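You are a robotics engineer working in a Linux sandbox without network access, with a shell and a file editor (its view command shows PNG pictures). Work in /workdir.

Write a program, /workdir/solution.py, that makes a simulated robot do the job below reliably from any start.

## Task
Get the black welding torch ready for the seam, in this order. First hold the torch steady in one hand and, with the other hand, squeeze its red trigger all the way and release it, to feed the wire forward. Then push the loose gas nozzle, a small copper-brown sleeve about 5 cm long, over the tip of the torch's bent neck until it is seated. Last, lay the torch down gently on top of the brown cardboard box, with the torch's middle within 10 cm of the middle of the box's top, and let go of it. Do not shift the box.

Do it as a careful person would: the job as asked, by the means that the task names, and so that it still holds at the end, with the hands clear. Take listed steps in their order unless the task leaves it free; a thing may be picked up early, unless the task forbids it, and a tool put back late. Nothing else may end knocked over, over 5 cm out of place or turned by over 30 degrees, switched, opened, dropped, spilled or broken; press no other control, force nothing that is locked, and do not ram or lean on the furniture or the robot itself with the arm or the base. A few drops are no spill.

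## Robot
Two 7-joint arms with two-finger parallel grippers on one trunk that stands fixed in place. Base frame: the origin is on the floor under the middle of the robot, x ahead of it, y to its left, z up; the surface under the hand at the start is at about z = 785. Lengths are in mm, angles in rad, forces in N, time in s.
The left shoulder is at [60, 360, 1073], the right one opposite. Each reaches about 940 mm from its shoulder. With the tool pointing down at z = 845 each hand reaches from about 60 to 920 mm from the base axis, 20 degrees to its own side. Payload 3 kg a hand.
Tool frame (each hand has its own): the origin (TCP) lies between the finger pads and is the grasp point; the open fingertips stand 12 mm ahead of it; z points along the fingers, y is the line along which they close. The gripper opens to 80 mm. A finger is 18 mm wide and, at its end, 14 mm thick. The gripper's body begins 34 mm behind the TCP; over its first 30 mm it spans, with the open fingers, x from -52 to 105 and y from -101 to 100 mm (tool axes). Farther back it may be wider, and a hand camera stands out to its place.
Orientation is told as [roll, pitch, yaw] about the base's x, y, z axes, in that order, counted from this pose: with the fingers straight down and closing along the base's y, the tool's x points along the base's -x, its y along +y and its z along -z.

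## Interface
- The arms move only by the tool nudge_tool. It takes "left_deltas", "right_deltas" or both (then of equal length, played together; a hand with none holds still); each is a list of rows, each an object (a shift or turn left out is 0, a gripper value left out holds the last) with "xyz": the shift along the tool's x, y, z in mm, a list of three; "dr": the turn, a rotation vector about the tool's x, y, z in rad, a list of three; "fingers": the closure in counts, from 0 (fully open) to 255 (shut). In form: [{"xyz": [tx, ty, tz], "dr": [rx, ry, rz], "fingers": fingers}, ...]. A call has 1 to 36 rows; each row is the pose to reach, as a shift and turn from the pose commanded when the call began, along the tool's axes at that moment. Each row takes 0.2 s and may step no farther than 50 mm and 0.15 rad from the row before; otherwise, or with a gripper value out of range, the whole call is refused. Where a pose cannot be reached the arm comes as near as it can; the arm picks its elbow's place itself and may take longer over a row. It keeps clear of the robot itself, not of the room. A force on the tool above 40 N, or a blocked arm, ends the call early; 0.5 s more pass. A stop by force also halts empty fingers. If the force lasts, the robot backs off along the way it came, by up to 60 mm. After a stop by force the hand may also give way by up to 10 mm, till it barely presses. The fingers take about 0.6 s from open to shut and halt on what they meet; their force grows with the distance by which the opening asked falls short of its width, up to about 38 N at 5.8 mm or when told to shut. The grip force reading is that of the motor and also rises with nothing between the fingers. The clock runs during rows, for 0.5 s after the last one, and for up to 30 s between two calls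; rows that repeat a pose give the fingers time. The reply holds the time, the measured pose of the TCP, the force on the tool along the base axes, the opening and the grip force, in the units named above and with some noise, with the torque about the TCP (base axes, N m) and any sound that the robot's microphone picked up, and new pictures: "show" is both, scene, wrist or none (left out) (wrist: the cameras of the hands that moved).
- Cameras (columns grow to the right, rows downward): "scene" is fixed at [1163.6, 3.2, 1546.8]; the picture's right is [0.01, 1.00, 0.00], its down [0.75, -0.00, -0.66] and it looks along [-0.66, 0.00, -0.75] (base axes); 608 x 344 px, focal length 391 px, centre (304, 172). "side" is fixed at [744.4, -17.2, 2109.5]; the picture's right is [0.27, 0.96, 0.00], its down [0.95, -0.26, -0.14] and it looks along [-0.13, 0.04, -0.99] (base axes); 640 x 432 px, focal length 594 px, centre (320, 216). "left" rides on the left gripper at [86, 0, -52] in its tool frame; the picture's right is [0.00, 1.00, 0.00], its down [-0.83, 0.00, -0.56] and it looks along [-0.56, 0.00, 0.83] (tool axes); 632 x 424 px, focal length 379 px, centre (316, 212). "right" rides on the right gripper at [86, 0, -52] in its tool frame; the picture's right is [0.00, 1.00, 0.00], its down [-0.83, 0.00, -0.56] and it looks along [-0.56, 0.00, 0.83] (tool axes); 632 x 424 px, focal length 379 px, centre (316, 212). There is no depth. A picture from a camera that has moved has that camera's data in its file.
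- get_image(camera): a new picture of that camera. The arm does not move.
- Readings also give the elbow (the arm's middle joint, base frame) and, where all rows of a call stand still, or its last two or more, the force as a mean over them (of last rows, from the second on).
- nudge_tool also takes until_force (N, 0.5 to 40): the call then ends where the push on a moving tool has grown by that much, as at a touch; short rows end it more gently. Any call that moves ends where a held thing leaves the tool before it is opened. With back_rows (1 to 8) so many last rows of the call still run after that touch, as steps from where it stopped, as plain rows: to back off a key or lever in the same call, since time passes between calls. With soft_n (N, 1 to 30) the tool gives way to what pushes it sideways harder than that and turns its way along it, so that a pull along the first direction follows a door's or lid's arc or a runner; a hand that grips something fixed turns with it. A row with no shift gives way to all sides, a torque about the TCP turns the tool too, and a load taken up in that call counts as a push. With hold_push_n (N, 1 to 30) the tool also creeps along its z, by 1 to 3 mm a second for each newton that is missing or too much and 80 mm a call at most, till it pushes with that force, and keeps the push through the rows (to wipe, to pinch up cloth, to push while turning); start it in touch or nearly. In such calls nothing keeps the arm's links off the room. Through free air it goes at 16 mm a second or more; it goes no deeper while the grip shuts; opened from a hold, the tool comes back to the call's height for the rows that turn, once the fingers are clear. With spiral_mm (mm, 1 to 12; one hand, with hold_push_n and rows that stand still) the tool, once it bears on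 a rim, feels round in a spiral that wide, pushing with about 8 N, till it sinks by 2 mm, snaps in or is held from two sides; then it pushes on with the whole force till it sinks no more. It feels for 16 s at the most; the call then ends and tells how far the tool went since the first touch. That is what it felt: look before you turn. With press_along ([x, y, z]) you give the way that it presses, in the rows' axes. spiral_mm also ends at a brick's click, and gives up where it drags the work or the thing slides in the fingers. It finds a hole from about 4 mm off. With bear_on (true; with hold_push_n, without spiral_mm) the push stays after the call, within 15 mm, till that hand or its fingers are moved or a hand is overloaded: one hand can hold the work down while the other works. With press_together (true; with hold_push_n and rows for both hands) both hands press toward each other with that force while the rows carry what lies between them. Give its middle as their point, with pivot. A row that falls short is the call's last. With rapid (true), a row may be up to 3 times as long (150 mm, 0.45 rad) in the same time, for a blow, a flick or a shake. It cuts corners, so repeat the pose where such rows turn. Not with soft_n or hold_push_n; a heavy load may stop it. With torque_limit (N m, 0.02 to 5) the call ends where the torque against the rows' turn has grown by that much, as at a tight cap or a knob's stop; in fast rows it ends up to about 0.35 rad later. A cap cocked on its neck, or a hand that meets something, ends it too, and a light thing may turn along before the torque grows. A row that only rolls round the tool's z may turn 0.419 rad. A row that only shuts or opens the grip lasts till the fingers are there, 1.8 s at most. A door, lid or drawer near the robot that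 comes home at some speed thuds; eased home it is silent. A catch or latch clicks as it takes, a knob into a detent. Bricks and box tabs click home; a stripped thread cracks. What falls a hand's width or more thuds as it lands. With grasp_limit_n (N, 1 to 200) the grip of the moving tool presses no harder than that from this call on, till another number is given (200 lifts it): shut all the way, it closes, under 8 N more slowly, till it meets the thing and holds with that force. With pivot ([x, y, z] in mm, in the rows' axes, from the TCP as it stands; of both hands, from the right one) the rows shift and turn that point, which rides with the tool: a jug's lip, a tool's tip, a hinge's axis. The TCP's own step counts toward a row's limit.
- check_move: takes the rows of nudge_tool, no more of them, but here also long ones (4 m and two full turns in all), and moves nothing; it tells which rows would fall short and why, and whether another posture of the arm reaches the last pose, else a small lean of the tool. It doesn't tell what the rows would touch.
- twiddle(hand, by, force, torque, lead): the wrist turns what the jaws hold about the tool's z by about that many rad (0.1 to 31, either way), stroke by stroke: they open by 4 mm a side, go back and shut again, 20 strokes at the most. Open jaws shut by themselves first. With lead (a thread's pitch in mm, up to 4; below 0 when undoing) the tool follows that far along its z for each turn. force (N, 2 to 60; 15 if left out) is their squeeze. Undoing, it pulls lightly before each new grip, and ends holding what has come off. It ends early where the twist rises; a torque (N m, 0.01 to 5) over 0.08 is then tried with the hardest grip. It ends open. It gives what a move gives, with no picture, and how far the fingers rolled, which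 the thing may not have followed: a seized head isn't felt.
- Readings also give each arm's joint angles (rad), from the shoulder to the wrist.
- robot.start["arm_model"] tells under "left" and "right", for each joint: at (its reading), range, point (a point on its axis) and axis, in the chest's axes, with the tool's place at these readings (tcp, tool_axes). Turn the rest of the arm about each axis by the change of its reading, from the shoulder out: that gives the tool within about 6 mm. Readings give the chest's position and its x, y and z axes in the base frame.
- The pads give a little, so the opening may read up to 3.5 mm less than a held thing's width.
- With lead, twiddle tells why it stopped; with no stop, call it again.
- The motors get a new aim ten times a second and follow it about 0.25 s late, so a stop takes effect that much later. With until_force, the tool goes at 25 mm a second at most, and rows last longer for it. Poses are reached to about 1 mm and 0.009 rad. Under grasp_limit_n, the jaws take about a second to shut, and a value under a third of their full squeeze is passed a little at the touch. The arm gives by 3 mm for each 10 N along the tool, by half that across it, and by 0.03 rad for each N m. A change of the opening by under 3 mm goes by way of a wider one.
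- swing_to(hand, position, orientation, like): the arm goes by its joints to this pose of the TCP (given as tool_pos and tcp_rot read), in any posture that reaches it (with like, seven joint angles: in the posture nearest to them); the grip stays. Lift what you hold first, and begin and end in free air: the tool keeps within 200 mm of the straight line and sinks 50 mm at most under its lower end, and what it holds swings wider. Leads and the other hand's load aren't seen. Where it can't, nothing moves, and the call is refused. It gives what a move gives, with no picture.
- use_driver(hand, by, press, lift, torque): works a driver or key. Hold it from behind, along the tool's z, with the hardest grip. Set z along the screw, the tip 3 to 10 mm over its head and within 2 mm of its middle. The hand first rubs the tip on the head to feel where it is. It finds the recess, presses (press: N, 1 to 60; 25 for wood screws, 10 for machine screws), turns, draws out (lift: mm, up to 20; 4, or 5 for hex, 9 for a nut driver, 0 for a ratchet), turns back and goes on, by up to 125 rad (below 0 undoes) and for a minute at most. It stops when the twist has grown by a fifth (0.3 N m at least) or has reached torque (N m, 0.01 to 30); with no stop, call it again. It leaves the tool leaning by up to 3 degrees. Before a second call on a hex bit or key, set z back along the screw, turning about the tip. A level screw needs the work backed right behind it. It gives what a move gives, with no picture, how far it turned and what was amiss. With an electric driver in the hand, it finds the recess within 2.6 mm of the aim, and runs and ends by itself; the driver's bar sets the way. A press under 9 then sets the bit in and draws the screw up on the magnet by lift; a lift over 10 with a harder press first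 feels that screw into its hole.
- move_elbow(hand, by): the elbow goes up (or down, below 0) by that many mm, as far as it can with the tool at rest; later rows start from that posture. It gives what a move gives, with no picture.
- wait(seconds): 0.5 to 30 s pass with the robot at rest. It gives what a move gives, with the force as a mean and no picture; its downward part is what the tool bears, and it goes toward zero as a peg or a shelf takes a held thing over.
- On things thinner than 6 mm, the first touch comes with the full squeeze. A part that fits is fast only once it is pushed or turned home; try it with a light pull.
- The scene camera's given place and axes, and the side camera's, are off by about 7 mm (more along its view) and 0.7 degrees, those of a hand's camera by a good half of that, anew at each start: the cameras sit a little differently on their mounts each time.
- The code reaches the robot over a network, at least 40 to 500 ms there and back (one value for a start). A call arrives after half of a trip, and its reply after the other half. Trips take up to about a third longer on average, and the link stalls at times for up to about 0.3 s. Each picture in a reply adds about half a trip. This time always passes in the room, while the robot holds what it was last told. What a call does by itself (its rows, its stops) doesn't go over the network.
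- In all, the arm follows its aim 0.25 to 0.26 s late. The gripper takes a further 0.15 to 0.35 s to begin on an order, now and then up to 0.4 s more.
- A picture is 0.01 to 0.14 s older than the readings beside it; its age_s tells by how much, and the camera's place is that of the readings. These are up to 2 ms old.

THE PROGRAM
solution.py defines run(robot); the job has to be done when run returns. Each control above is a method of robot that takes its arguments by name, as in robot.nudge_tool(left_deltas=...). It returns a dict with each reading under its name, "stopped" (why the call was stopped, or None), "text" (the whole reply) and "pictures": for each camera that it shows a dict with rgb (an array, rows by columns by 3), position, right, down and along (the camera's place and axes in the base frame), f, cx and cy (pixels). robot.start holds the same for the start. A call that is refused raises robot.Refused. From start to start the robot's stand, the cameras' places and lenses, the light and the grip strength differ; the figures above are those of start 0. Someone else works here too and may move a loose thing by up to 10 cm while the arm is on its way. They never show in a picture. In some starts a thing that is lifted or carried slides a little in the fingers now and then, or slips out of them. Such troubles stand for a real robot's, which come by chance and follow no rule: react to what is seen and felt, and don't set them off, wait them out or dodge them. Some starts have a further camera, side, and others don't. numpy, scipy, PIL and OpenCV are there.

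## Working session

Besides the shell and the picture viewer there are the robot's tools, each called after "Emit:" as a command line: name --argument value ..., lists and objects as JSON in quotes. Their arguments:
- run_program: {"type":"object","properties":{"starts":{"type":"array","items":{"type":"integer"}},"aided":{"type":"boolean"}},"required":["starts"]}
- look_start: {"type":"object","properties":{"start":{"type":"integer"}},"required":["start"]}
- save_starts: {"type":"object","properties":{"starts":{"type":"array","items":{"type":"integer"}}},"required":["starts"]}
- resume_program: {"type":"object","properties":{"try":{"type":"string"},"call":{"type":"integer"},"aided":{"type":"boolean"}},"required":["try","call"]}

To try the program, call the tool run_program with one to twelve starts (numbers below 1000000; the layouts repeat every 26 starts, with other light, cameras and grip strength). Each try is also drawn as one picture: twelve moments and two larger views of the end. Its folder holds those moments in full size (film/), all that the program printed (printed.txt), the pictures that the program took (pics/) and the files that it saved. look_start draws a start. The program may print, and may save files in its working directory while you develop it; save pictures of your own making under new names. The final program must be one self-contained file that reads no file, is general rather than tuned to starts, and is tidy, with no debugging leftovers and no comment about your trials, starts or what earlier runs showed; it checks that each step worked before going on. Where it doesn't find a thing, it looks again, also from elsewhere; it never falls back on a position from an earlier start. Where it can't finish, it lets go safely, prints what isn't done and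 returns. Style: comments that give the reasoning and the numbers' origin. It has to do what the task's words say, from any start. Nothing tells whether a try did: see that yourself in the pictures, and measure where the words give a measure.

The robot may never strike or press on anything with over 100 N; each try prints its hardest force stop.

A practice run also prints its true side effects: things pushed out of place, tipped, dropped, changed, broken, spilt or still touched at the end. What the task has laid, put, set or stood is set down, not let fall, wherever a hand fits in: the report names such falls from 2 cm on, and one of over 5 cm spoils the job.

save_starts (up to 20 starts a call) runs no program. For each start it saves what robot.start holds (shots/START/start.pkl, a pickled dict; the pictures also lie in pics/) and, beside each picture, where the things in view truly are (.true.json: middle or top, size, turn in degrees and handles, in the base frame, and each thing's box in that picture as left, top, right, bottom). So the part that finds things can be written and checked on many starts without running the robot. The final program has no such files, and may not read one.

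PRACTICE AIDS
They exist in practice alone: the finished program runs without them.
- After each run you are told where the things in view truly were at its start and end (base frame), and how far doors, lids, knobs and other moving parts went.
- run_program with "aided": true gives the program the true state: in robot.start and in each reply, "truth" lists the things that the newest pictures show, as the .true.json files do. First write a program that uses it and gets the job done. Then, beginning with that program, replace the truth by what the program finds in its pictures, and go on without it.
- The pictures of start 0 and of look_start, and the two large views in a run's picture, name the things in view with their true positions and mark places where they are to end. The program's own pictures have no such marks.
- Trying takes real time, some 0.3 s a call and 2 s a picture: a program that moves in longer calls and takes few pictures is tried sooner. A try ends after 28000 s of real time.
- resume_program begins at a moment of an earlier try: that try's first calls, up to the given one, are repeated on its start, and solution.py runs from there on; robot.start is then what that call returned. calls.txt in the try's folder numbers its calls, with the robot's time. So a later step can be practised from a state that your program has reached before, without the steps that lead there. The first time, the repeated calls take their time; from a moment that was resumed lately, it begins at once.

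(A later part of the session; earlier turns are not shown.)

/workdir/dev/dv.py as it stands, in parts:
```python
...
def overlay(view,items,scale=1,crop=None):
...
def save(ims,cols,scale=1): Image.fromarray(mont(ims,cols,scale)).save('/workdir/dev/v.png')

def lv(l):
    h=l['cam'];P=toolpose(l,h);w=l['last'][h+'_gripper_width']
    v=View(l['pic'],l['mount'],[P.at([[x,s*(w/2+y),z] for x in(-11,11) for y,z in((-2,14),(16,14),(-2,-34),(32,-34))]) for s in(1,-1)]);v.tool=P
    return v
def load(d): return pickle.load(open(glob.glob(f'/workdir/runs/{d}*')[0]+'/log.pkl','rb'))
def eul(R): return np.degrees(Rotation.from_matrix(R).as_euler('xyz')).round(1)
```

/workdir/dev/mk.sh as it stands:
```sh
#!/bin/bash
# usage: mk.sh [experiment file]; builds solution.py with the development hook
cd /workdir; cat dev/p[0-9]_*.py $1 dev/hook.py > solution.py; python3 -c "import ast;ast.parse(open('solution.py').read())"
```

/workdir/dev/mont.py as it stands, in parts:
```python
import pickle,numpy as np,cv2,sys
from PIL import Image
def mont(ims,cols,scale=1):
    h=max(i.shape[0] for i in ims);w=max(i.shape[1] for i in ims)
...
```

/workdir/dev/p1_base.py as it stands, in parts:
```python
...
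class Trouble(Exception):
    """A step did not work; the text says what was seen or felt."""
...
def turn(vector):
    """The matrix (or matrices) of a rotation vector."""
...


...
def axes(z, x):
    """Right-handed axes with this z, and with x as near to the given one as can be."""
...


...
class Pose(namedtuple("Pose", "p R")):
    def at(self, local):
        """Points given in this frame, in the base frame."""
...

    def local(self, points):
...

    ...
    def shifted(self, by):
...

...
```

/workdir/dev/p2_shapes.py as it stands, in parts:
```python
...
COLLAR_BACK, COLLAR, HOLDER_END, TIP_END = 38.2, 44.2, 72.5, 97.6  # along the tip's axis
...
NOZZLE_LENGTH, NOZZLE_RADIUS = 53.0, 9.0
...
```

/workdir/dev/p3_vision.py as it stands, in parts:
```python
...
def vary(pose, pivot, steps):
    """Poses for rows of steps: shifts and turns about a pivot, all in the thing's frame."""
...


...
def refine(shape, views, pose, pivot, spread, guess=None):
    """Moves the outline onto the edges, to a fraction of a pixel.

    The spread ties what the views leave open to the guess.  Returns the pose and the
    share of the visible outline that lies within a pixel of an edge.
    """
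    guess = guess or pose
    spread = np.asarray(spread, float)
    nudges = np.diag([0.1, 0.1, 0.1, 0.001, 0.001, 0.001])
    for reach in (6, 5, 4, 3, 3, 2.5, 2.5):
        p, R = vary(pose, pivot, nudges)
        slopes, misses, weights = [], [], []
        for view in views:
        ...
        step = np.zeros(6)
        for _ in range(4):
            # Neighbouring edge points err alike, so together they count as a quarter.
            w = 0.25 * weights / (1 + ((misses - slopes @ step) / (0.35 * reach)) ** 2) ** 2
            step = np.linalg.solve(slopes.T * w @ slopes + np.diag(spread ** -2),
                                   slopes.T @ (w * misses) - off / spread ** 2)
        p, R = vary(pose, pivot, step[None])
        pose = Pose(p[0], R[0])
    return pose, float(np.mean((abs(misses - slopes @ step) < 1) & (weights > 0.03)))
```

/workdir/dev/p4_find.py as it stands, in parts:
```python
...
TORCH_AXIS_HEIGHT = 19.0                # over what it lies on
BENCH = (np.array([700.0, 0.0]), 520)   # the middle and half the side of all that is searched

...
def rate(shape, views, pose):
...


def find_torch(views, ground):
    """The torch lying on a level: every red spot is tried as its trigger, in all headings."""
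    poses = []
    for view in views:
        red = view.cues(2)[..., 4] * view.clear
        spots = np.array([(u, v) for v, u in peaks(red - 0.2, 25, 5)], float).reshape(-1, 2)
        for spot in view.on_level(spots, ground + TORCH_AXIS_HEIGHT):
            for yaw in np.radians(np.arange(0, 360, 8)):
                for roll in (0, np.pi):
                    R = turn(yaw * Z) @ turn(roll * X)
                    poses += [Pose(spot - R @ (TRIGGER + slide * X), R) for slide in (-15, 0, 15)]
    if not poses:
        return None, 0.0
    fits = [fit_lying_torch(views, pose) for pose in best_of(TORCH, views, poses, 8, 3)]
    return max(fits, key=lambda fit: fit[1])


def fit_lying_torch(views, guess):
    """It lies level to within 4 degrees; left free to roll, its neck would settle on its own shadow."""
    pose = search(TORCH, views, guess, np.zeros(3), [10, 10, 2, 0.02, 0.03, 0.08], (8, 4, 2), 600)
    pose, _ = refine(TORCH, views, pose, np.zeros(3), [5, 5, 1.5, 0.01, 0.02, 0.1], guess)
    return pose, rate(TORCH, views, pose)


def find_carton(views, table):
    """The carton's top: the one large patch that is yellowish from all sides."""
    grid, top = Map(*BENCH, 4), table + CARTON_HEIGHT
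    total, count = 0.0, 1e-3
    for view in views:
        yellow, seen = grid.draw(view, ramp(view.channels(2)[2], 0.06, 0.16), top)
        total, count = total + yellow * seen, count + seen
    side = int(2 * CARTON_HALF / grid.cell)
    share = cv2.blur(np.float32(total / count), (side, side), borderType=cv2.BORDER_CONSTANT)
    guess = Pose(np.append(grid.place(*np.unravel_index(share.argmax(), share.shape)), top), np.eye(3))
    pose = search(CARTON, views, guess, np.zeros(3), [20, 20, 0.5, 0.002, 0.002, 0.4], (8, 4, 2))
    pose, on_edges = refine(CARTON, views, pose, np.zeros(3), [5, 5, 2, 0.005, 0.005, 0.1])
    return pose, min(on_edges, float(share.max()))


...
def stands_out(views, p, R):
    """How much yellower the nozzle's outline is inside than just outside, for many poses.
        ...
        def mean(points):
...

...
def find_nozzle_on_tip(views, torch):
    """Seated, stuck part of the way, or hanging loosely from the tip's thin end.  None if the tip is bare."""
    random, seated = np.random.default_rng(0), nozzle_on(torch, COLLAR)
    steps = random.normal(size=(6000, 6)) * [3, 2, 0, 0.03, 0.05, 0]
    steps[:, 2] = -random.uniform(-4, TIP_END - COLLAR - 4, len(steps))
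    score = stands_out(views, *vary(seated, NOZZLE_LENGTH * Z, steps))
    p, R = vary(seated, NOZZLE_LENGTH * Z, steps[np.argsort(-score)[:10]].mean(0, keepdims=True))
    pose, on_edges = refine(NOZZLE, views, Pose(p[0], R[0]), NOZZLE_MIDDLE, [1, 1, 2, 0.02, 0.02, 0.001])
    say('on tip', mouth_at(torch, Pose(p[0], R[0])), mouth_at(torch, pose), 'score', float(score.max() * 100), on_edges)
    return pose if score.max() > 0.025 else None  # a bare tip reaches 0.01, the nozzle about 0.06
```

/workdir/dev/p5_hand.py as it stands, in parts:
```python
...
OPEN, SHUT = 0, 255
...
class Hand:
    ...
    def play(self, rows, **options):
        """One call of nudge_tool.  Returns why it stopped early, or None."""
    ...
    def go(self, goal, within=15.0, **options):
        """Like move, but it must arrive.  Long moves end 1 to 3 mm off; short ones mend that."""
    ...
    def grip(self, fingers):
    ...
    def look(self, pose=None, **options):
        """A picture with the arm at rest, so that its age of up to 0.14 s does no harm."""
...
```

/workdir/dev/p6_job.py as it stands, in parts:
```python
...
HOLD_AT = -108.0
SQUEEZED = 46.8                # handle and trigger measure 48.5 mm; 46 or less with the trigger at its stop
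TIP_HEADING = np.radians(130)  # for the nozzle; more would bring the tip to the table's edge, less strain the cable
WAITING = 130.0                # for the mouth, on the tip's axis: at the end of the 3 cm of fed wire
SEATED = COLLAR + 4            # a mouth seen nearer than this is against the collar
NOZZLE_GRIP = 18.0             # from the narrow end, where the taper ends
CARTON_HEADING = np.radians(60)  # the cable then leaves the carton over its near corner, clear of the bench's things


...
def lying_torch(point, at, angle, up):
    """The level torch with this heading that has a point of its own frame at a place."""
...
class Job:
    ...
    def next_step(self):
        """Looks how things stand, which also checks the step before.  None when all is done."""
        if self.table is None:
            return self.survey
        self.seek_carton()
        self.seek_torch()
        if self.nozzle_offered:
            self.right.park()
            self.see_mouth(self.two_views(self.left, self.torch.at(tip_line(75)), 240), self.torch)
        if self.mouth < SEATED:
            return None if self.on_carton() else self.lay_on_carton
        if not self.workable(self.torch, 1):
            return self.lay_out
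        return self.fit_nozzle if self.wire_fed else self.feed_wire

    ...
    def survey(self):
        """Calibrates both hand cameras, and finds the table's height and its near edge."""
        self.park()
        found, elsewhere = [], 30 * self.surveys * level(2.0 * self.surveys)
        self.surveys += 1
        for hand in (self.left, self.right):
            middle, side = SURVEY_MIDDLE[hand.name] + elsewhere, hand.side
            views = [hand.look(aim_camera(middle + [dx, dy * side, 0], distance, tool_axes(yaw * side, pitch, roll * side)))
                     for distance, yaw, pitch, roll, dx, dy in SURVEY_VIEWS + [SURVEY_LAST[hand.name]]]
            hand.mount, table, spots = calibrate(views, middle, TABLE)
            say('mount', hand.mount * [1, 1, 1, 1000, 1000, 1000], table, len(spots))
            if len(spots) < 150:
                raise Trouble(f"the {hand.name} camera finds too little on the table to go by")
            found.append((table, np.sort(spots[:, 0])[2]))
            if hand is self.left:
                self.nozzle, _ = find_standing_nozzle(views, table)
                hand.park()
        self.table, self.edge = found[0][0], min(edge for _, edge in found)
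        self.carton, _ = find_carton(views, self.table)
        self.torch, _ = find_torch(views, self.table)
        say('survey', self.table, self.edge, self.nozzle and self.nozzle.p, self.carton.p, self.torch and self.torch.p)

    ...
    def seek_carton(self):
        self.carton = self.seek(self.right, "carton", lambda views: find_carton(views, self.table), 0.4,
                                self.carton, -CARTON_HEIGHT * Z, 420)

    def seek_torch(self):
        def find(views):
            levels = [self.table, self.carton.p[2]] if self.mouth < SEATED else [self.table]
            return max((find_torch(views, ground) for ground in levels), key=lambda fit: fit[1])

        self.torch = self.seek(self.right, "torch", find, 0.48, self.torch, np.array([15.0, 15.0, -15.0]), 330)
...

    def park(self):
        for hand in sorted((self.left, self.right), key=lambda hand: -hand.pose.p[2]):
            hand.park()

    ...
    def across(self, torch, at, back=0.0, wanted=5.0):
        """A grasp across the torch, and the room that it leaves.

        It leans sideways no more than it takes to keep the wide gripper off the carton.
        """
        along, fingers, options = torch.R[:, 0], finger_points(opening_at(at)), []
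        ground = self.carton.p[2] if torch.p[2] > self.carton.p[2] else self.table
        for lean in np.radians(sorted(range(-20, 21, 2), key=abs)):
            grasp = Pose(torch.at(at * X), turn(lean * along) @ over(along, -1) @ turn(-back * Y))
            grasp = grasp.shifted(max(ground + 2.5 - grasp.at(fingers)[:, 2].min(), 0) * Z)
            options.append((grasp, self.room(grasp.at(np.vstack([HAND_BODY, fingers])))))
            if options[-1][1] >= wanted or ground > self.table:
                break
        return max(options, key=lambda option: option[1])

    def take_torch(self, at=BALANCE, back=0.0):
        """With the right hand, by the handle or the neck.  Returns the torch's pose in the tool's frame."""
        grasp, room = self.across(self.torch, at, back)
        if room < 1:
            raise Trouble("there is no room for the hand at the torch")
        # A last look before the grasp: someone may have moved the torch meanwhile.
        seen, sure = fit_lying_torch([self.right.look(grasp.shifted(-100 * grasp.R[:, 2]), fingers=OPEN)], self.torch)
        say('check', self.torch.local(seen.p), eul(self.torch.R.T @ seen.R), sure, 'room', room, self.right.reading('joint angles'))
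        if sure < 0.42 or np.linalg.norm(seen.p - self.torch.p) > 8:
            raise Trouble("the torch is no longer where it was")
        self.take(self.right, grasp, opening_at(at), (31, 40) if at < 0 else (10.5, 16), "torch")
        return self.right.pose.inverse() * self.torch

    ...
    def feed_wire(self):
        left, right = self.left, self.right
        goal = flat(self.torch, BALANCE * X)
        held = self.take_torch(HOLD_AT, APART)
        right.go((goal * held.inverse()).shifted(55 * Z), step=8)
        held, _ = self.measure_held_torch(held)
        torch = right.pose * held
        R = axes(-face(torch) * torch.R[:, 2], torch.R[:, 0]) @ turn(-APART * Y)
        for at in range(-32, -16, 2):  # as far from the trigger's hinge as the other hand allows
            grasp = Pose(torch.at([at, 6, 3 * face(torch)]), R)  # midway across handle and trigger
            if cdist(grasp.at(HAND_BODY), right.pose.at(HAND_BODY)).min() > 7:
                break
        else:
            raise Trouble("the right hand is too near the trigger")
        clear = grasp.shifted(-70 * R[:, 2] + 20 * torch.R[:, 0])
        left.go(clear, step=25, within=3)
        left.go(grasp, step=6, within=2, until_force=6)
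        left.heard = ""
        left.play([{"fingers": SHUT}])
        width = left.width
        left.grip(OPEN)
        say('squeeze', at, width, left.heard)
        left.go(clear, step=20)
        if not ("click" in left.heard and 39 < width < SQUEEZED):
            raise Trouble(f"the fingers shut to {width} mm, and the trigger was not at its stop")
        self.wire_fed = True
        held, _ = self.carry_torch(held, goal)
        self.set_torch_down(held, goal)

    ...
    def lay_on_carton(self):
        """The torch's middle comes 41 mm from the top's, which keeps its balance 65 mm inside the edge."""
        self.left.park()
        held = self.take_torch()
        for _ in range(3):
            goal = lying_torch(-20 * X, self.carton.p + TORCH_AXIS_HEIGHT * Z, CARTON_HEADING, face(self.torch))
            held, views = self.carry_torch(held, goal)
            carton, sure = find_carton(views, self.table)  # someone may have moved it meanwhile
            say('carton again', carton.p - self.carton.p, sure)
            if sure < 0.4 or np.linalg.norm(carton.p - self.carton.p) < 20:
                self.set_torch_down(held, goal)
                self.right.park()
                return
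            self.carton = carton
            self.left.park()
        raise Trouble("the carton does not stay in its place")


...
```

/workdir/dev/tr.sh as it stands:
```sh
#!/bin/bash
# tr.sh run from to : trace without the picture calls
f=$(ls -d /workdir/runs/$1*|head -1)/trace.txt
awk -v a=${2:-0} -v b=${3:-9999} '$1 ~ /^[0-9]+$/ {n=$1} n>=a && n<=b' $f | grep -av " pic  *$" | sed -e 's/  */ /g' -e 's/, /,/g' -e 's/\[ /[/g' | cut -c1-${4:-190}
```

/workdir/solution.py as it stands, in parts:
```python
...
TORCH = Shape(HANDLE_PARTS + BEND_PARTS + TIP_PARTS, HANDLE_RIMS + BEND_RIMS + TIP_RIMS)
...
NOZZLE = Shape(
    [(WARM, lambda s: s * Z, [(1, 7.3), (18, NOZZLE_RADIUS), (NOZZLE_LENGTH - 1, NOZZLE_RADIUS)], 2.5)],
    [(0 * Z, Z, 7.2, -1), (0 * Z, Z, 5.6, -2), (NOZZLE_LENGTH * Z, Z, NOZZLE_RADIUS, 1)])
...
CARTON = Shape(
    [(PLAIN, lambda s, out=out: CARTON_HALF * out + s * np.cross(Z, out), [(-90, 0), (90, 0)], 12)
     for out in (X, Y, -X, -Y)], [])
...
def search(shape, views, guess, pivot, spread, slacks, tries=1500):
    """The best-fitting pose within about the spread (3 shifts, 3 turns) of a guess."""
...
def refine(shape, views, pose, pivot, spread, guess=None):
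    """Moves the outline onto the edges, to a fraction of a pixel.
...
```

View /workdir/runs/023_start0/film.png

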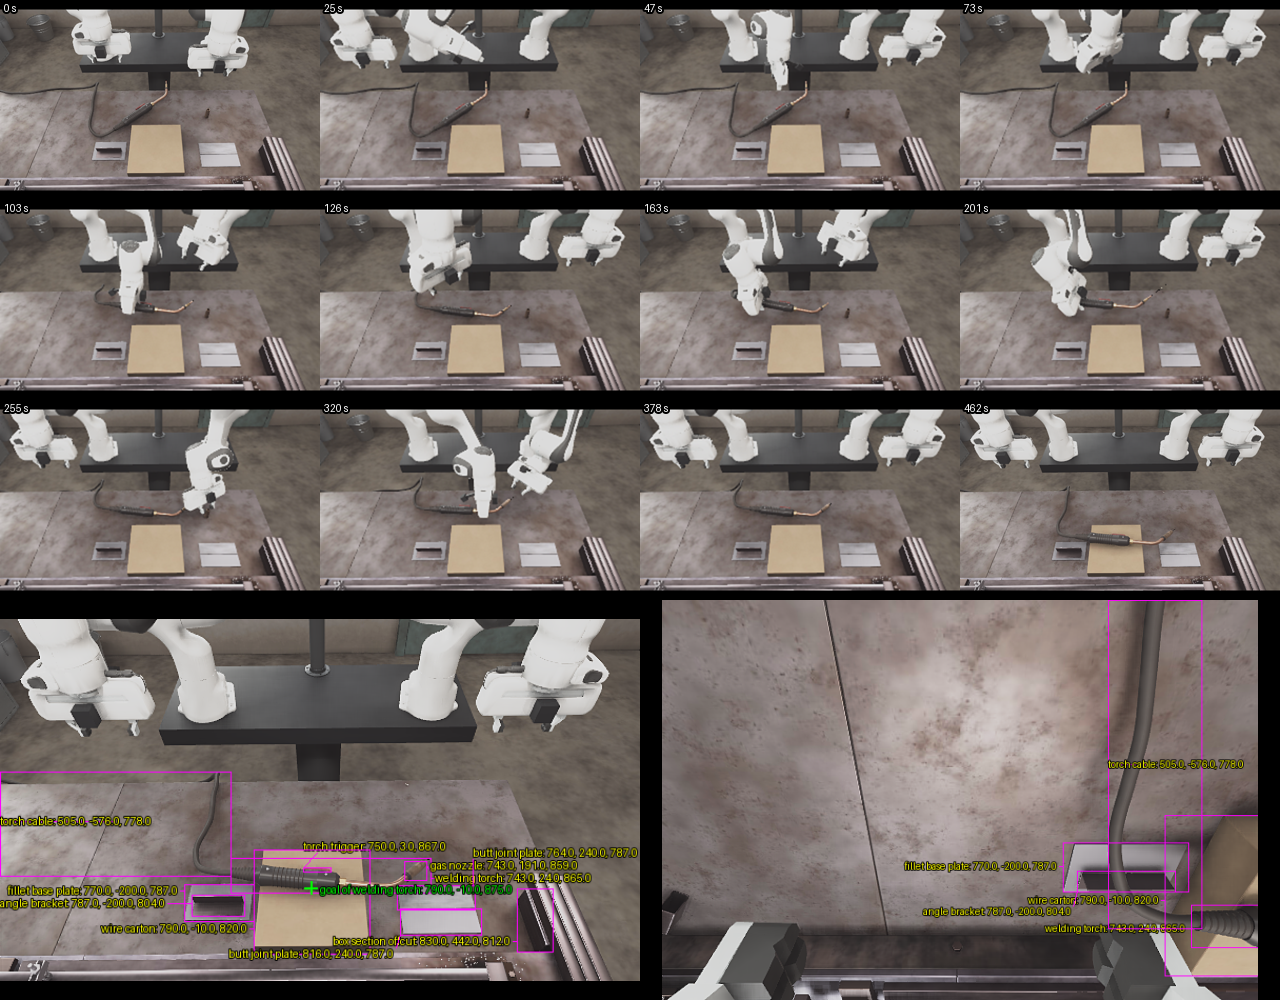

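```bash
cd /workdir; grep -a "#" runs/023_start0/trace.txt | grep -av "truth w" | sed -e 's/  */ /g' | cut -c1-150; dev/tr.sh 023_start0 150 400 170 | grep -av "#"
```

```text
 # STEP survey
 # mount [ 3.29 -1.85 -9.12 -4.95 -1.3 1.6 ] 784.52 1130
 # mount [ 2.47 -2.51 6.26 -6.86 1.36 -6.59] 784.74 550
 # survey 784.52 447.98 [600.18 219.62 837.08] [789.97 -9.75 854.15] [561.28 -57.54 803.04]
 # seek carton [790.25 -9.9 854.04] [0.1 0. 0.2] 0.72
 # seek torch [559.95 -56.77 804.35] [ 0. 0.3 130.3] 0.64
 # STEP lay_out
 # work pose [ 587.98 -107.11 803.52] [ 0. 0. 80.]
 # check [-1.89 -0.45 -0.34] [ 0. -0. 0.5] 0.52 room 7.19 [0.89, 0.298, -0.452, 2.251, 0.398, 0.445, -2.149]
 # held [-0.63 -2.07 -3.39] [-2.4 -0.8 0.2] 0.7
 # touch [-0.23 0.26 1.98]
 # seek carton [790.25 -9.84 853.97] [ 0. -0. 0.2] 0.72
 # seek torch [588.86 -48.39 803.28] [-0. 2. 82.9] 0.78
 # STEP feed_wire
 # check [-0.14 0.29 0.21] [-0.1 1.1 -0.3] 0.7 room 42.18 [1.091, 0.305, -0.777, 2.267, 0.709, 0.672, -1.663]
 # held [ 1.11 -1.04 -1.11] [-3.3 10.6 0.8] 0.75
 # squeeze -30 43.0 click
 # held [ 0.1 -0.36 0.57] [ 0.3 0.4 -0.1] 0.73
 # swung left [0.152, -0.178, -0.229, 2.325, -0.049, 0.988, -0.047] [ 540.1 399.8 1049.9]
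 # touch [-0.15 0.25 2.79]
 # seek carton [789.9 -9.83 854.26] [-0. 0.1 0.1] 0.67
 # seek torch [586.59 -49.85 802.89] [-0.3 1.9 84.3] 0.78
 # STEP fit_nozzle
 # swung right [0.195, -0.176, -0.271, 2.32, -0.052, 0.997, -0.047] [ 539.9 -400. 1049.5]
 # seek nozzle [600.35 219.66 837.26] [180. 0. 180.] 0.84
 # nozzle rooms [16. 33. 42. 4. 67. 72. 75.]
 # nozzle check [1.92 1.06 0.02] 0.76 [0.483, 0.265, -0.192, 2.361, -1.147, 0.365, 1.894]
 # waiting [-0.684, 0.393, 0.805, 2.525, 2.351, 0.571, 0.038]
 # check [-0.49 -0.24 -0.22] [-0. 0.7 -0.4] 0.62 room 8.45 [0.576, 0.466, 0.115, 1.927, -0.424, 0.644, -0.463]
 # held nozzle [0.07 0.16 0.55] [-0.1 0.1 -0. ] 0.76 17.5
 # tip [ 3.19 2.37 -4.29] [-2.2 0.6 -1. ] 0.79 [498.14 183.33 826.95]
 # entered 64.42 None
 # push 21.76 28.61 snap
 # on tip 41.9 43.66 score 6.48 0.81
 # swung left [0.143, -0.178, -0.222, 2.325, -0.04, 0.988, -0.051] [ 539.9 400. 1050.3]
 # touch [0.1 0. 0.2]
 # seek carton [790.09 -10.05 854.04] [-0. 0. 0.1] 0.72
 # seek torch [586.16 -50.91 802.88] [ 0.2 1.4 83.7] 0.73
 # on tip 43.69 44.55 score 6.17 0.87
 # middle on the carton [-236.33 -32.68 -51.32]
 # STEP lay_on_carton
 # check [-1.14 -0.15 0.07] [-0. 0.7 -0.3] 0.68 room 8.03 [0.513, 0.311, -0.065, 2.122, 0.0, 0.723, -1.012]
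 # held [ 1.31 -0.03 -0.32] [-4.9 6.7 0. ] 0.69
 # carton again [ 0.39 0.14 -0.13] 0.58
 # touch [-0.4 -0.22 5.37]
 # seek carton [790.05 -9.88 854.09] [-0. 0.1 0.1] 0.46
 # seek torch [774.66 10.65 873.9 ] [-0. 0.1 83.4] 0.58
 # swung right [0.169, -0.178, -0.246, 2.323, -0.047, 0.99, -0.044] [ 539.9 -400.5 1050.3]
 # on tip 43.72 44.28 score 2.81 0.35
 # middle on the carton [-47.68 28.43 19.72]
 # STEP None
150 389.2 r take<take_torch n7 [578.8 -116. 805.1] [0 1 83] F [0.1,0.6,0.2] T [0.02,-0.01,0.01] w 47.9 0.0 
151 391.0 r grip<take n2 [578.8 -116. 805.2] [0 1 83] F [-0.9,0.4,0.5] T [0.01,0.02,0.04] w 34.3 38.5 
152 394.6 r carry_torch<lay_on_carton n14 [577.9 -116.5 918.7] [0 2 84] F [0.9,-1.8,-6.3] T [-0.08,-0.31,0.23] w 34.5 37.8 
153 398.1 r carry_torch<lay_on_carton n13 [769. -49.8 916.4] [0 0 60] F [-1.2,-1.5,-5.9] T [-0.15,-0.16,0.37] w 34.5 38.0 
154 400.9 l measure_held_torch<carry_torch n10 [662.1 141.6 1074.4] [0 -23 -26] F [0.4,-0.3,0.2] T [0.04,0.0,0.03] w 79.5 0.0 
156 404.8 l measure_held_torch<carry_torch n8 [745.9 225.3 1075.2] [0 -23 -66] F [-0.1,-0.1,-0.5] T [0.02,0.01,-0.01] w 79.5 0.2 
158 410.9 l park<set_torch_down n13 [539.6 400.2 1050.5] [0 0 0] F [0.1,0.1,0.3] T [0.03,-0.02,0.01] w 79.5 0.0 
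159 413.2 r touch_down<set_torch_down n6 [765.8 -50.3 887.1] [5 -7 59] F [0.0,-1.5,-6.0] T [-0.17,-0.15,0.42] w 34.5 37.7 
160 415.5 r touch_down<set_torch_down n13 [766.1 -50.8 879.4] [5 -7 58] F [0.8,-1.3,-4.6] T [-0.07,-0.19,0.34] w 34.5 38.2 stopped in row 7 (right hand): the force on the
161 417.1 r grip<release n2 [766.1 -51.1 879.6] [5 -7 59] F [-0.1,-1.5,0.7] T [-0.01,0.04,0.03] w 50.4 0.0 
162 418.9 r release<set_torch_down n5 [765.9 -54.7 908.6] [5 -7 59] F [0.2,0.5,-0.3] T [0.0,0.0,0.01] w 50.7 0.0 
163 420.9 r release<set_torch_down n6 [765.4 -53.6 1008.6] [5 -7 59] F [0.0,0.1,-0.4] T [-0.01,-0.01,0.0] w 50.7 0.1 
164 424.3 r park<lay_on_carton n13 [541.5 -400.3 1049.7] [0 0 0] F [0.6,-0.2,0.4] T [-0.01,-0.01,0.02] w 79.2 0.1 
165 427.2 r two_views<seek n11 [685.6 -103.8 1085. ] [0 2 41] F [0.3,0.2,-0.3] T [-0.02,-0.01,-0.02] w 79.2 0.1 
167 431.6 r two_views<seek n11 [576.2 51. 1028.4] [0 -16 -16] F [0.0,0.4,0.8] T [0.0,-0.03,0.03] w 79.2 0.0 
169 436.3 r two_views<seek n11 [720.4 -39.7 1079.1] [0 0 43] F [-1.1,0.4,-0.4] T [-0.01,0.03,0.0] w 79.2 0.0 
171 440.6 r two_views<seek n11 [638.6 68.5 1040. ] [0 -17 -15] F [0.2,0.2,-0.4] T [-0.04,0.01,-0.05] w 79.2 0.1 
173 449.1 r park<next_step n14 [539. -400.8 1048.1] [0 0 0] F [0.3,-0.1,0.6] T [-0.01,0.04,0.02] w 79.2 0.0 
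174 453.3 l two_views<next_step n9 [724.2 199.2 1026.8] [0 13 -36] F [0.0,-0.5,-0.1] T [0.02,0.02,-0.01] w 79.5 0.1 
176 457.7 l two_views<next_step n11 [681.7 166.1 1016.2] [0 -5 22] F [0.1,0.3,-0.2] T [-0.02,0.0,-0.03] w 79.5 0.0 
178 461.8 l park<park n9 [539.3 399.5 1049.7] [0 0 0] F [-0.2,-0.4,0.0] T [0.01,-0.02,-0.02] w 79.5 0.1 
```

```bash
cd /workdir; ls -l --time-style=full-iso runs/023_start0/{solution.py,log.pkl} runs/023_start202/log.pkl | cut -c25-; grep -a "#" runs/023_start202/trace.txt | grep -av "truth w" | sed -e 's/  */ /g' | cut -c1-150 | tail -28
python3 - <<'E'
p='/workdir/dev/p4_find.py'; s=open(p).read()
s=s.replace('def find_torch(views, ground):','def find_torch(views, ground, roll=LEVEL):')
s=s.replace('fit_lying_torch(views, pose) for','fit_lying_torch(views, pose, roll) for')
i=s.index('def fit_lying_torch'); j=s.index('def find_carton')
s=s[:i]+'''def fit_lying_torch(views, guess, roll):
    pose = search(TORCH, views, guess, np.zeros(3), [10, 10, 2, roll, 0.03, 0.08], (8, 4, 2), 600)
    pose, _ = refine(TORCH, views, pose, np.zeros(3), [5, 5, 1.5, roll / 2, 0.02, 0.1], guess)
    return pose, rate(TORCH, views, pose)


'''+s[j:]
s=s.replace('''BENCH = (''','''# How far a lying torch may be rolled.  On the table it lies level, and a fit that was free
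# to roll would settle on the neck's shadow; on the carton its neck overhangs and sinks.
LEVEL, OVERHANGING = 0.02, 0.2
BENCH = (''')
open(p,'w').write(s)
E
cat > dev/t.py <<'E'
exec(open('/workdir/dev/dv.py').read())
def say(*a): print('   ',*[round(x,2) if isinstance(x,float) else x for x in a])
ims=[]
for run in sys.argv[1:]:
  L=load(run); vs=[lv(l) for l in L[-6:]]
  t,su=find_torch(vs[2:4],854.,OVERHANGING); print(t.p,eul(t.R),su, [x for x in L[-1]['last']['truth'] if x['name']=='torch trigger'][0]['axis'])
  n=find_nozzle_on_tip(vs[4:],t)
  c,_=find_carton(vs[:2],785.); print(refine(CARTON,vs[:2],c,np.zeros(3),[5,5,2,.005,.005,.1])[1],_)
  ims+=[overlay(vs[0],[(CARTON,c)]),overlay(vs[3],[(TORCH,t)]),overlay(vs[4],[(NOZZLE,n)] if n else [])]
save(ims,3,.7)
E
python3 dev/t.py 023_start0 023_start202
```

```text
 41189624 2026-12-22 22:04:37.955896780 +0000 runs/023_start0/log.pkl
    74785 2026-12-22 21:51:40.346568305 +0000 runs/023_start0/solution.py
 41189394 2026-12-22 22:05:30.303894429 +0000 runs/023_start202/log.pkl
 # STEP fit_nozzle
 # swung right [-0.124, -0.173, 0.038, 2.325, 0.007, 0.99, -0.086] [ 539.9 -400.2 1049.9]
 # seek nozzle [600.04 219.96 837.51] [-180. -0. 180.] 0.96
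 # nozzle rooms [33. 35. 49. 7. 53. 61. 74.]
 # nozzle check [1.53 1.12 0. ] 0.89 [0.325, 0.255, -0.031, 2.36, -1.197, 0.398, 1.92]
 # waiting [-0.89, 0.595, 0.986, 2.41, 2.257, 0.396, -0.059]
 # check [ 0.37 0.05 -0.06] [-0. 0.3 -0.1] 0.63 room 8.48 [0.37, 0.508, 0.346, 1.883, -0.63, 0.695, -0.298]
 # held nozzle [ 0.23 -0.29 1.93] [0.2 0.2 0. ] 0.53 17.5
 # tip [ 4.34 3.09 -2.41] [-0.4 0.5 -1.1] 0.83 [519.94 189.8 829.61]
 # entered 63.67 None
 # push 19.63 27.96 snap
 # on tip 42.0 43.81 score 6.63 0.85
 # swung left [-0.037, -0.173, -0.044, 2.323, -0.01, 0.988, -0.073] [ 540.2 399.7 1050.3]
 # touch [0.4 0.9 1. ]
 # seek carton [790.64 -10.15 854.25] [-0.1 0.1 0.1] 0.59
 # seek torch [600.06 -47.43 802.99] [-0. 1.6 81.3] 0.76
 # on tip 44.97 45.65 score 6.59 0.89
 # middle on the carton [-222.54 -27.99 -51.79]
 # STEP lay_on_carton
 # check [-0.43 0.49 0.14] [-0. 0.7 -0.4] 0.68 room 8.11 [0.309, 0.265, 0.164, 2.243, -0.393, 0.517, -0.628]
 # held [ 1.14 -0.88 -3.46] [-6. 10.3 -0.8] 0.68
 # carton again [-0.4 0.5 -0.21] 0.47
 # touch [ 0.66 -0.68 4.07]
 # seek carton [790.47 -10.47 854.46] [-0.1 0.2 0.1] 0.47
 # seek torch [773.8 7.54 873.76] [-0.2 0.5 83.6] 0.59
 # on tip 44.99 44.49 score 3.27 0.3
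 # middle on the carton [-49.03 25.75 19.02]
 # STEP None
[774.356  12.656 874.406] [-23.4   0.2  83.2] 0.659097559830442 [-0.27, 0.03, 0.96]
    on tip 43.54 45.32 score 3.9 0.86
0.8583333333333333 0.4591289758682251
[773.425   8.781 874.739] [-23.5   0.2  83.7] 0.6835070776162956 [-0.27, 0.03, 0.96]
    on tip 45.36 45.78 score 3.16 0.68
0.9 0.470671683549881
```

View /workdir/dev/v.png

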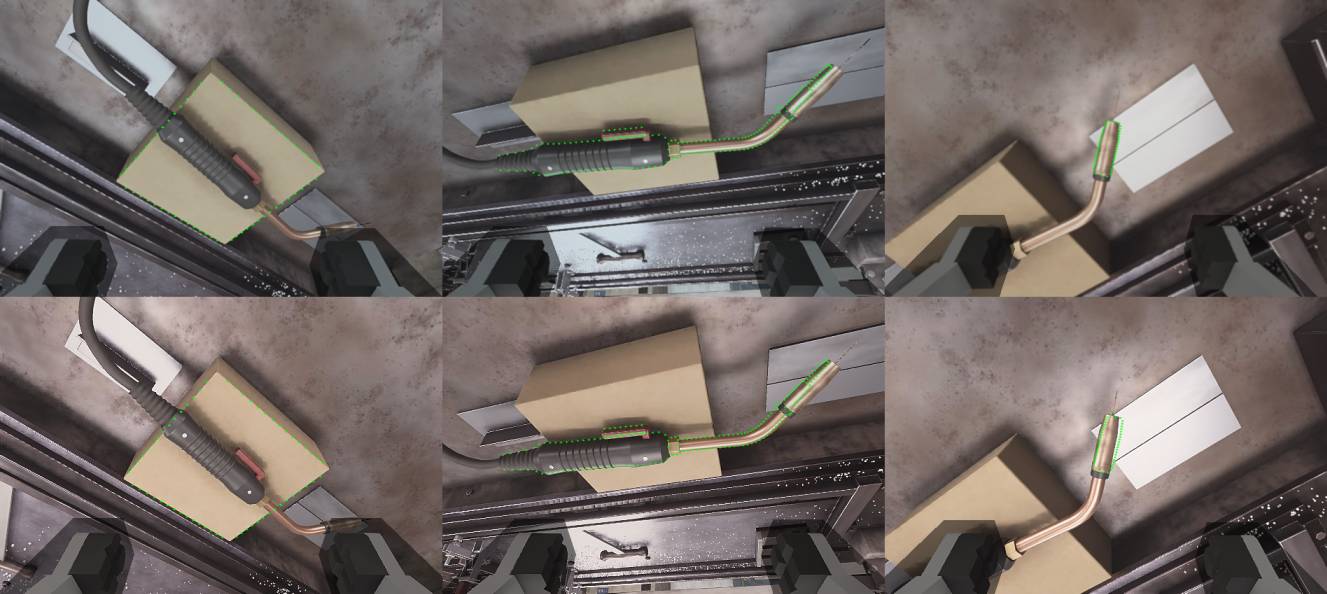

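```bash
cd /workdir; nproc; free -g | head -2; cat > dev/t.py <<'E'
exec(open('/workdir/dev/dv.py').read())
ims=[]
for run in sys.argv[1:]:
  L=load(run)
  ls=[l for l in L if 'measure_tip' in l['tag']]
  for l in ls[:2]:
    v=lv(l); m=turn(np.radians(30)*Y)@Z
    held=Pose(-18*m,axes(m,X)); g=v.tool*held
    pose = search(NOZZLE, [v], g, 18*Z, [1.5, 0.2, 4, 0.005, 0.07, 0.001], (2, 1), 600)
    pose, sure = refine(NOZZLE, [v], pose, 18*Z, [1, 0.3, 4, 0.01, 0.04, 0.001], g)
    print(g.local(pose.at(53*Z)),eul(g.R.T@pose.R),sure)
    ims.append(overlay(v,[(NOZZLE,pose)]))
save(ims,2)
E
python3 dev/t.py 023_start0 023_start202
```

```text
2
               total        used        free      shared  buff/cache   available
Mem:               3           0           3           0           0           3
[ 0.001 -0.029 53.977] [ 0. -0. -0.] 0.7647058823529411
[-0.019  0.16  53.983] [-0.1 -0.   0. ] 0.8235294117647058
[-0.004 -0.043 52.616] [0. 0. 0.] 0.4
[ 0.1   -0.264 51.913] [0.2 0.1 0. ] 0.7333333333333333
```

View /workdir/dev/v.png

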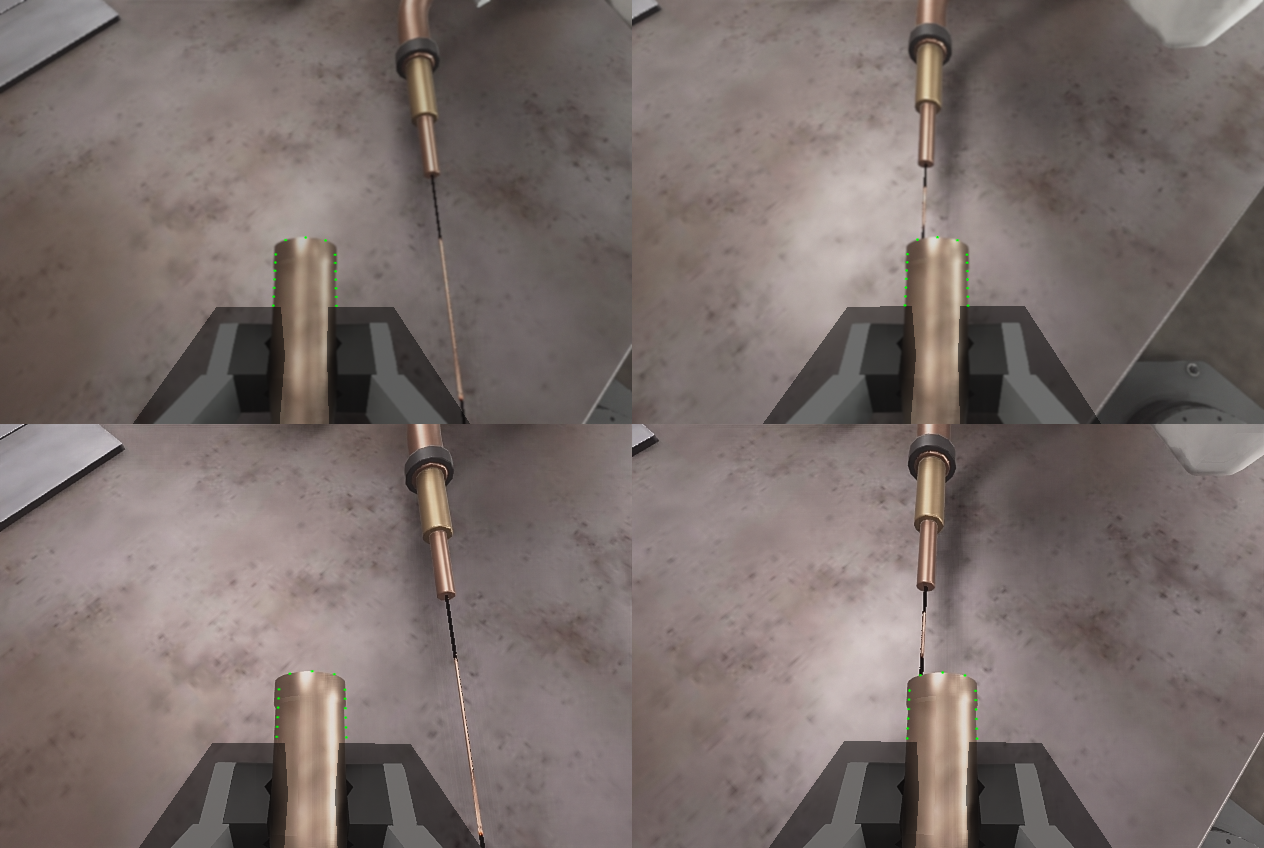

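```bash
cd /workdir; python3 - <<'E'
def sub(p,*pairs):
    p='/workdir/dev/'+p; s=open(p).read()
    for a,b in pairs:
        assert s.count(a)==1,(s.count(a),a)
        s=s.replace(a,b)
    open(p,'w').write(s)
open('/workdir/dev/sub.py','w').write('''def sub(p,*pairs):
    p='/workdir/dev/'+p; s=open(p).read()
    for a,b in pairs:
        assert s.count(a)==1,(s.count(a),a)
        s=s.replace(a,b)
    open(p,'w').write(s)
''')
sub('p3_vision.py',
('''    share of the visible outline that lies within a pixel of an edge.''','''    share of the visible outline that lies within a pixel, or from close by 0.5 mm, of an edge.'''),
('''    return pose, float(np.mean((abs(misses - slopes @ step) < 1) & (weights > 0.03)))''',
'''    near = max(1, 0.5 * views[0].f / np.linalg.norm(views[0].camera.p - pose.at(pivot)))
    return pose, float(np.mean((abs(misses - slopes @ step) < near) & (weights > 0.03)))'''))
sub('p4_find.py',
('''    return pose, min(on_edges, float(share.max()))''','''    return pose, on_edges if share.max() > 0.2 else 0.0'''),
('''    steps = random.normal(size=(6000, 6)) * [3, 2, 0, 0.03, 0.05, 0]
    steps[:, 2] = -random.uniform(-4, TIP_END - COLLAR - 4, len(steps))
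    score = stands_out(views, *vary(seated, NOZZLE_LENGTH * Z, steps))
''','''    steps = random.normal(size=(6000, 6)) * [4, 2.5, 0, 0.03, 0.05, 0]
    steps[:, 2] = -random.uniform(-4, TIP_END - COLLAR - 4, len(steps))
    score = stands_out(views, *vary(seated, NOZZLE_LENGTH * Z, steps))
    steps = np.repeat(steps[np.argsort(-score)[:10]], 100, 0) + random.normal(size=(1000, 6)) * [1, 1, 1, 0.01, 0.01, 0]
    score = stands_out(views, *vary(seated, NOZZLE_LENGTH * Z, steps))
'''))
sub('p6_job.py',
('''SQUEEZED = 46.8                # handle and trigger measure 48.5 mm; 46 or less with the trigger at its stop
''',''),
('''WAITING = 130.0                # for the mouth, on the tip's axis: at the end of the 3 cm of fed wire''',
 '''WAITING = 138.0                # for the mouth, on the tip's axis: beyond the 3 to 4 cm of fed wire'''),
('''CARTON_HEADING = np.radians(60)  # the cable then leaves the carton over its near corner, clear of the bench's things
''','''# On the carton the torch gets the heading to which the stiff cable would turn it anyway.
# The point of its frame that comes over the top's middle leaves the torch's middle 50 mm
# from there and its balance 45 mm inside the edge, with the cable short of the bracket.
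CARTON_HEADING, OVER_MIDDLE = np.radians(80), np.array([-14.0, -14.0, 0.0])
'''),
('''        if self.nozzle_offered:
''','''        if self.nozzle_offered and self.ground(self.torch) == self.table:
'''),
('''find_carton(views, self.table), 0.4,''','''find_carton(views, self.table), 0.55,'''),
('''            levels = [self.table, self.carton.p[2]] if self.mouth < SEATED else [self.table]
            return max((find_torch(views, ground) for ground in levels), key=lambda fit: fit[1])
''','''            fits = [find_torch(views, self.table, LEVEL)]
            if self.mouth < SEATED:
                fits.append(find_torch(views, self.carton.p[2], OVERHANGING))
            return max(fits, key=lambda fit: fit[1])
'''),
('''find_torch(views, self.table)
        say('survey''','''find_torch(views, self.table, LEVEL)
        say('survey'''),
('''    def park(self):
        for hand in sorted''','''    def ground(self, torch):
        """The level on which the torch lies."""
        return self.carton.p[2] if torch.p[2] > self.carton.p[2] else self.table

    def park(self):
        for hand in sorted'''),
('''        ground = self.carton.p[2] if torch.p[2] > self.carton.p[2] else self.table
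        for lean''','''        ground = self.ground(torch)
        for lean'''),
('''        seen, sure = fit_lying_torch([self.right.look(grasp.shifted(-100 * grasp.R[:, 2]), fingers=OPEN)], self.torch)
''','''        view = self.right.look(grasp.shifted(-100 * grasp.R[:, 2]), fingers=OPEN)
        seen, sure = fit_lying_torch([view], self.torch, LEVEL)
'''),
('''        left.heard = ""
        left.play([{"fingers": SHUT}])
        width = left.width
        left.grip(OPEN)
        say('squeeze', at, width, left.heard)
        left.go(clear, step=20)
        if not ("click" in left.heard and 39 < width < SQUEEZED):
            raise Trouble(f"the fingers shut to {width} mm, and the trigger was not at its stop")
''','''        # The wire runs at 40 mm a second, so the squeeze and its release go in one call.
        left.heard = ""
        left.play([{"fingers": fingers} for fingers in (SHUT, SHUT, OPEN, OPEN)])
        say('squeeze', at, left.heard)
        left.go(clear, step=20)
        if "click" not in left.heard:
            raise Trouble("the trigger did not click at its stop")
'''),
('''        """The torch's middle comes 41 mm from the top's, which keeps its balance 65 mm inside the edge."""
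''',''),
('''lying_torch(-20 * X, self.carton.p''','''lying_torch(OVER_MIDDLE, self.carton.p'''),
('''            if sure < 0.4 or np.linalg.norm(carton.p''','''            if sure < 0.5 or np.linalg.norm(carton.p'''))
sub('p4_find.py',('def find_torch(views, ground, roll=LEVEL):','def find_torch(views, ground, roll):'))
E
dev/mk.sh; cat > dev/sm.sh <<'E'
#!/bin/bash
# sm.sh run-prefix [pattern]: the notes of each try
for d in /workdir/runs/$1*; do echo "== $(basename $d)"; grep -a "#" $d/trace.txt | grep -av "truth w" | grep -aE "${2:-TROUBLE|STEP}" | sed -e 's/  */ /g' -e 's/^ # //' -e 's/\[ /[/g' -e 's/, /,/g'| cut -c1-${3:-130} | tr '\n' ';' ; echo; done
E
chmod +x dev/sm.sh
```

```text
(no output)
```

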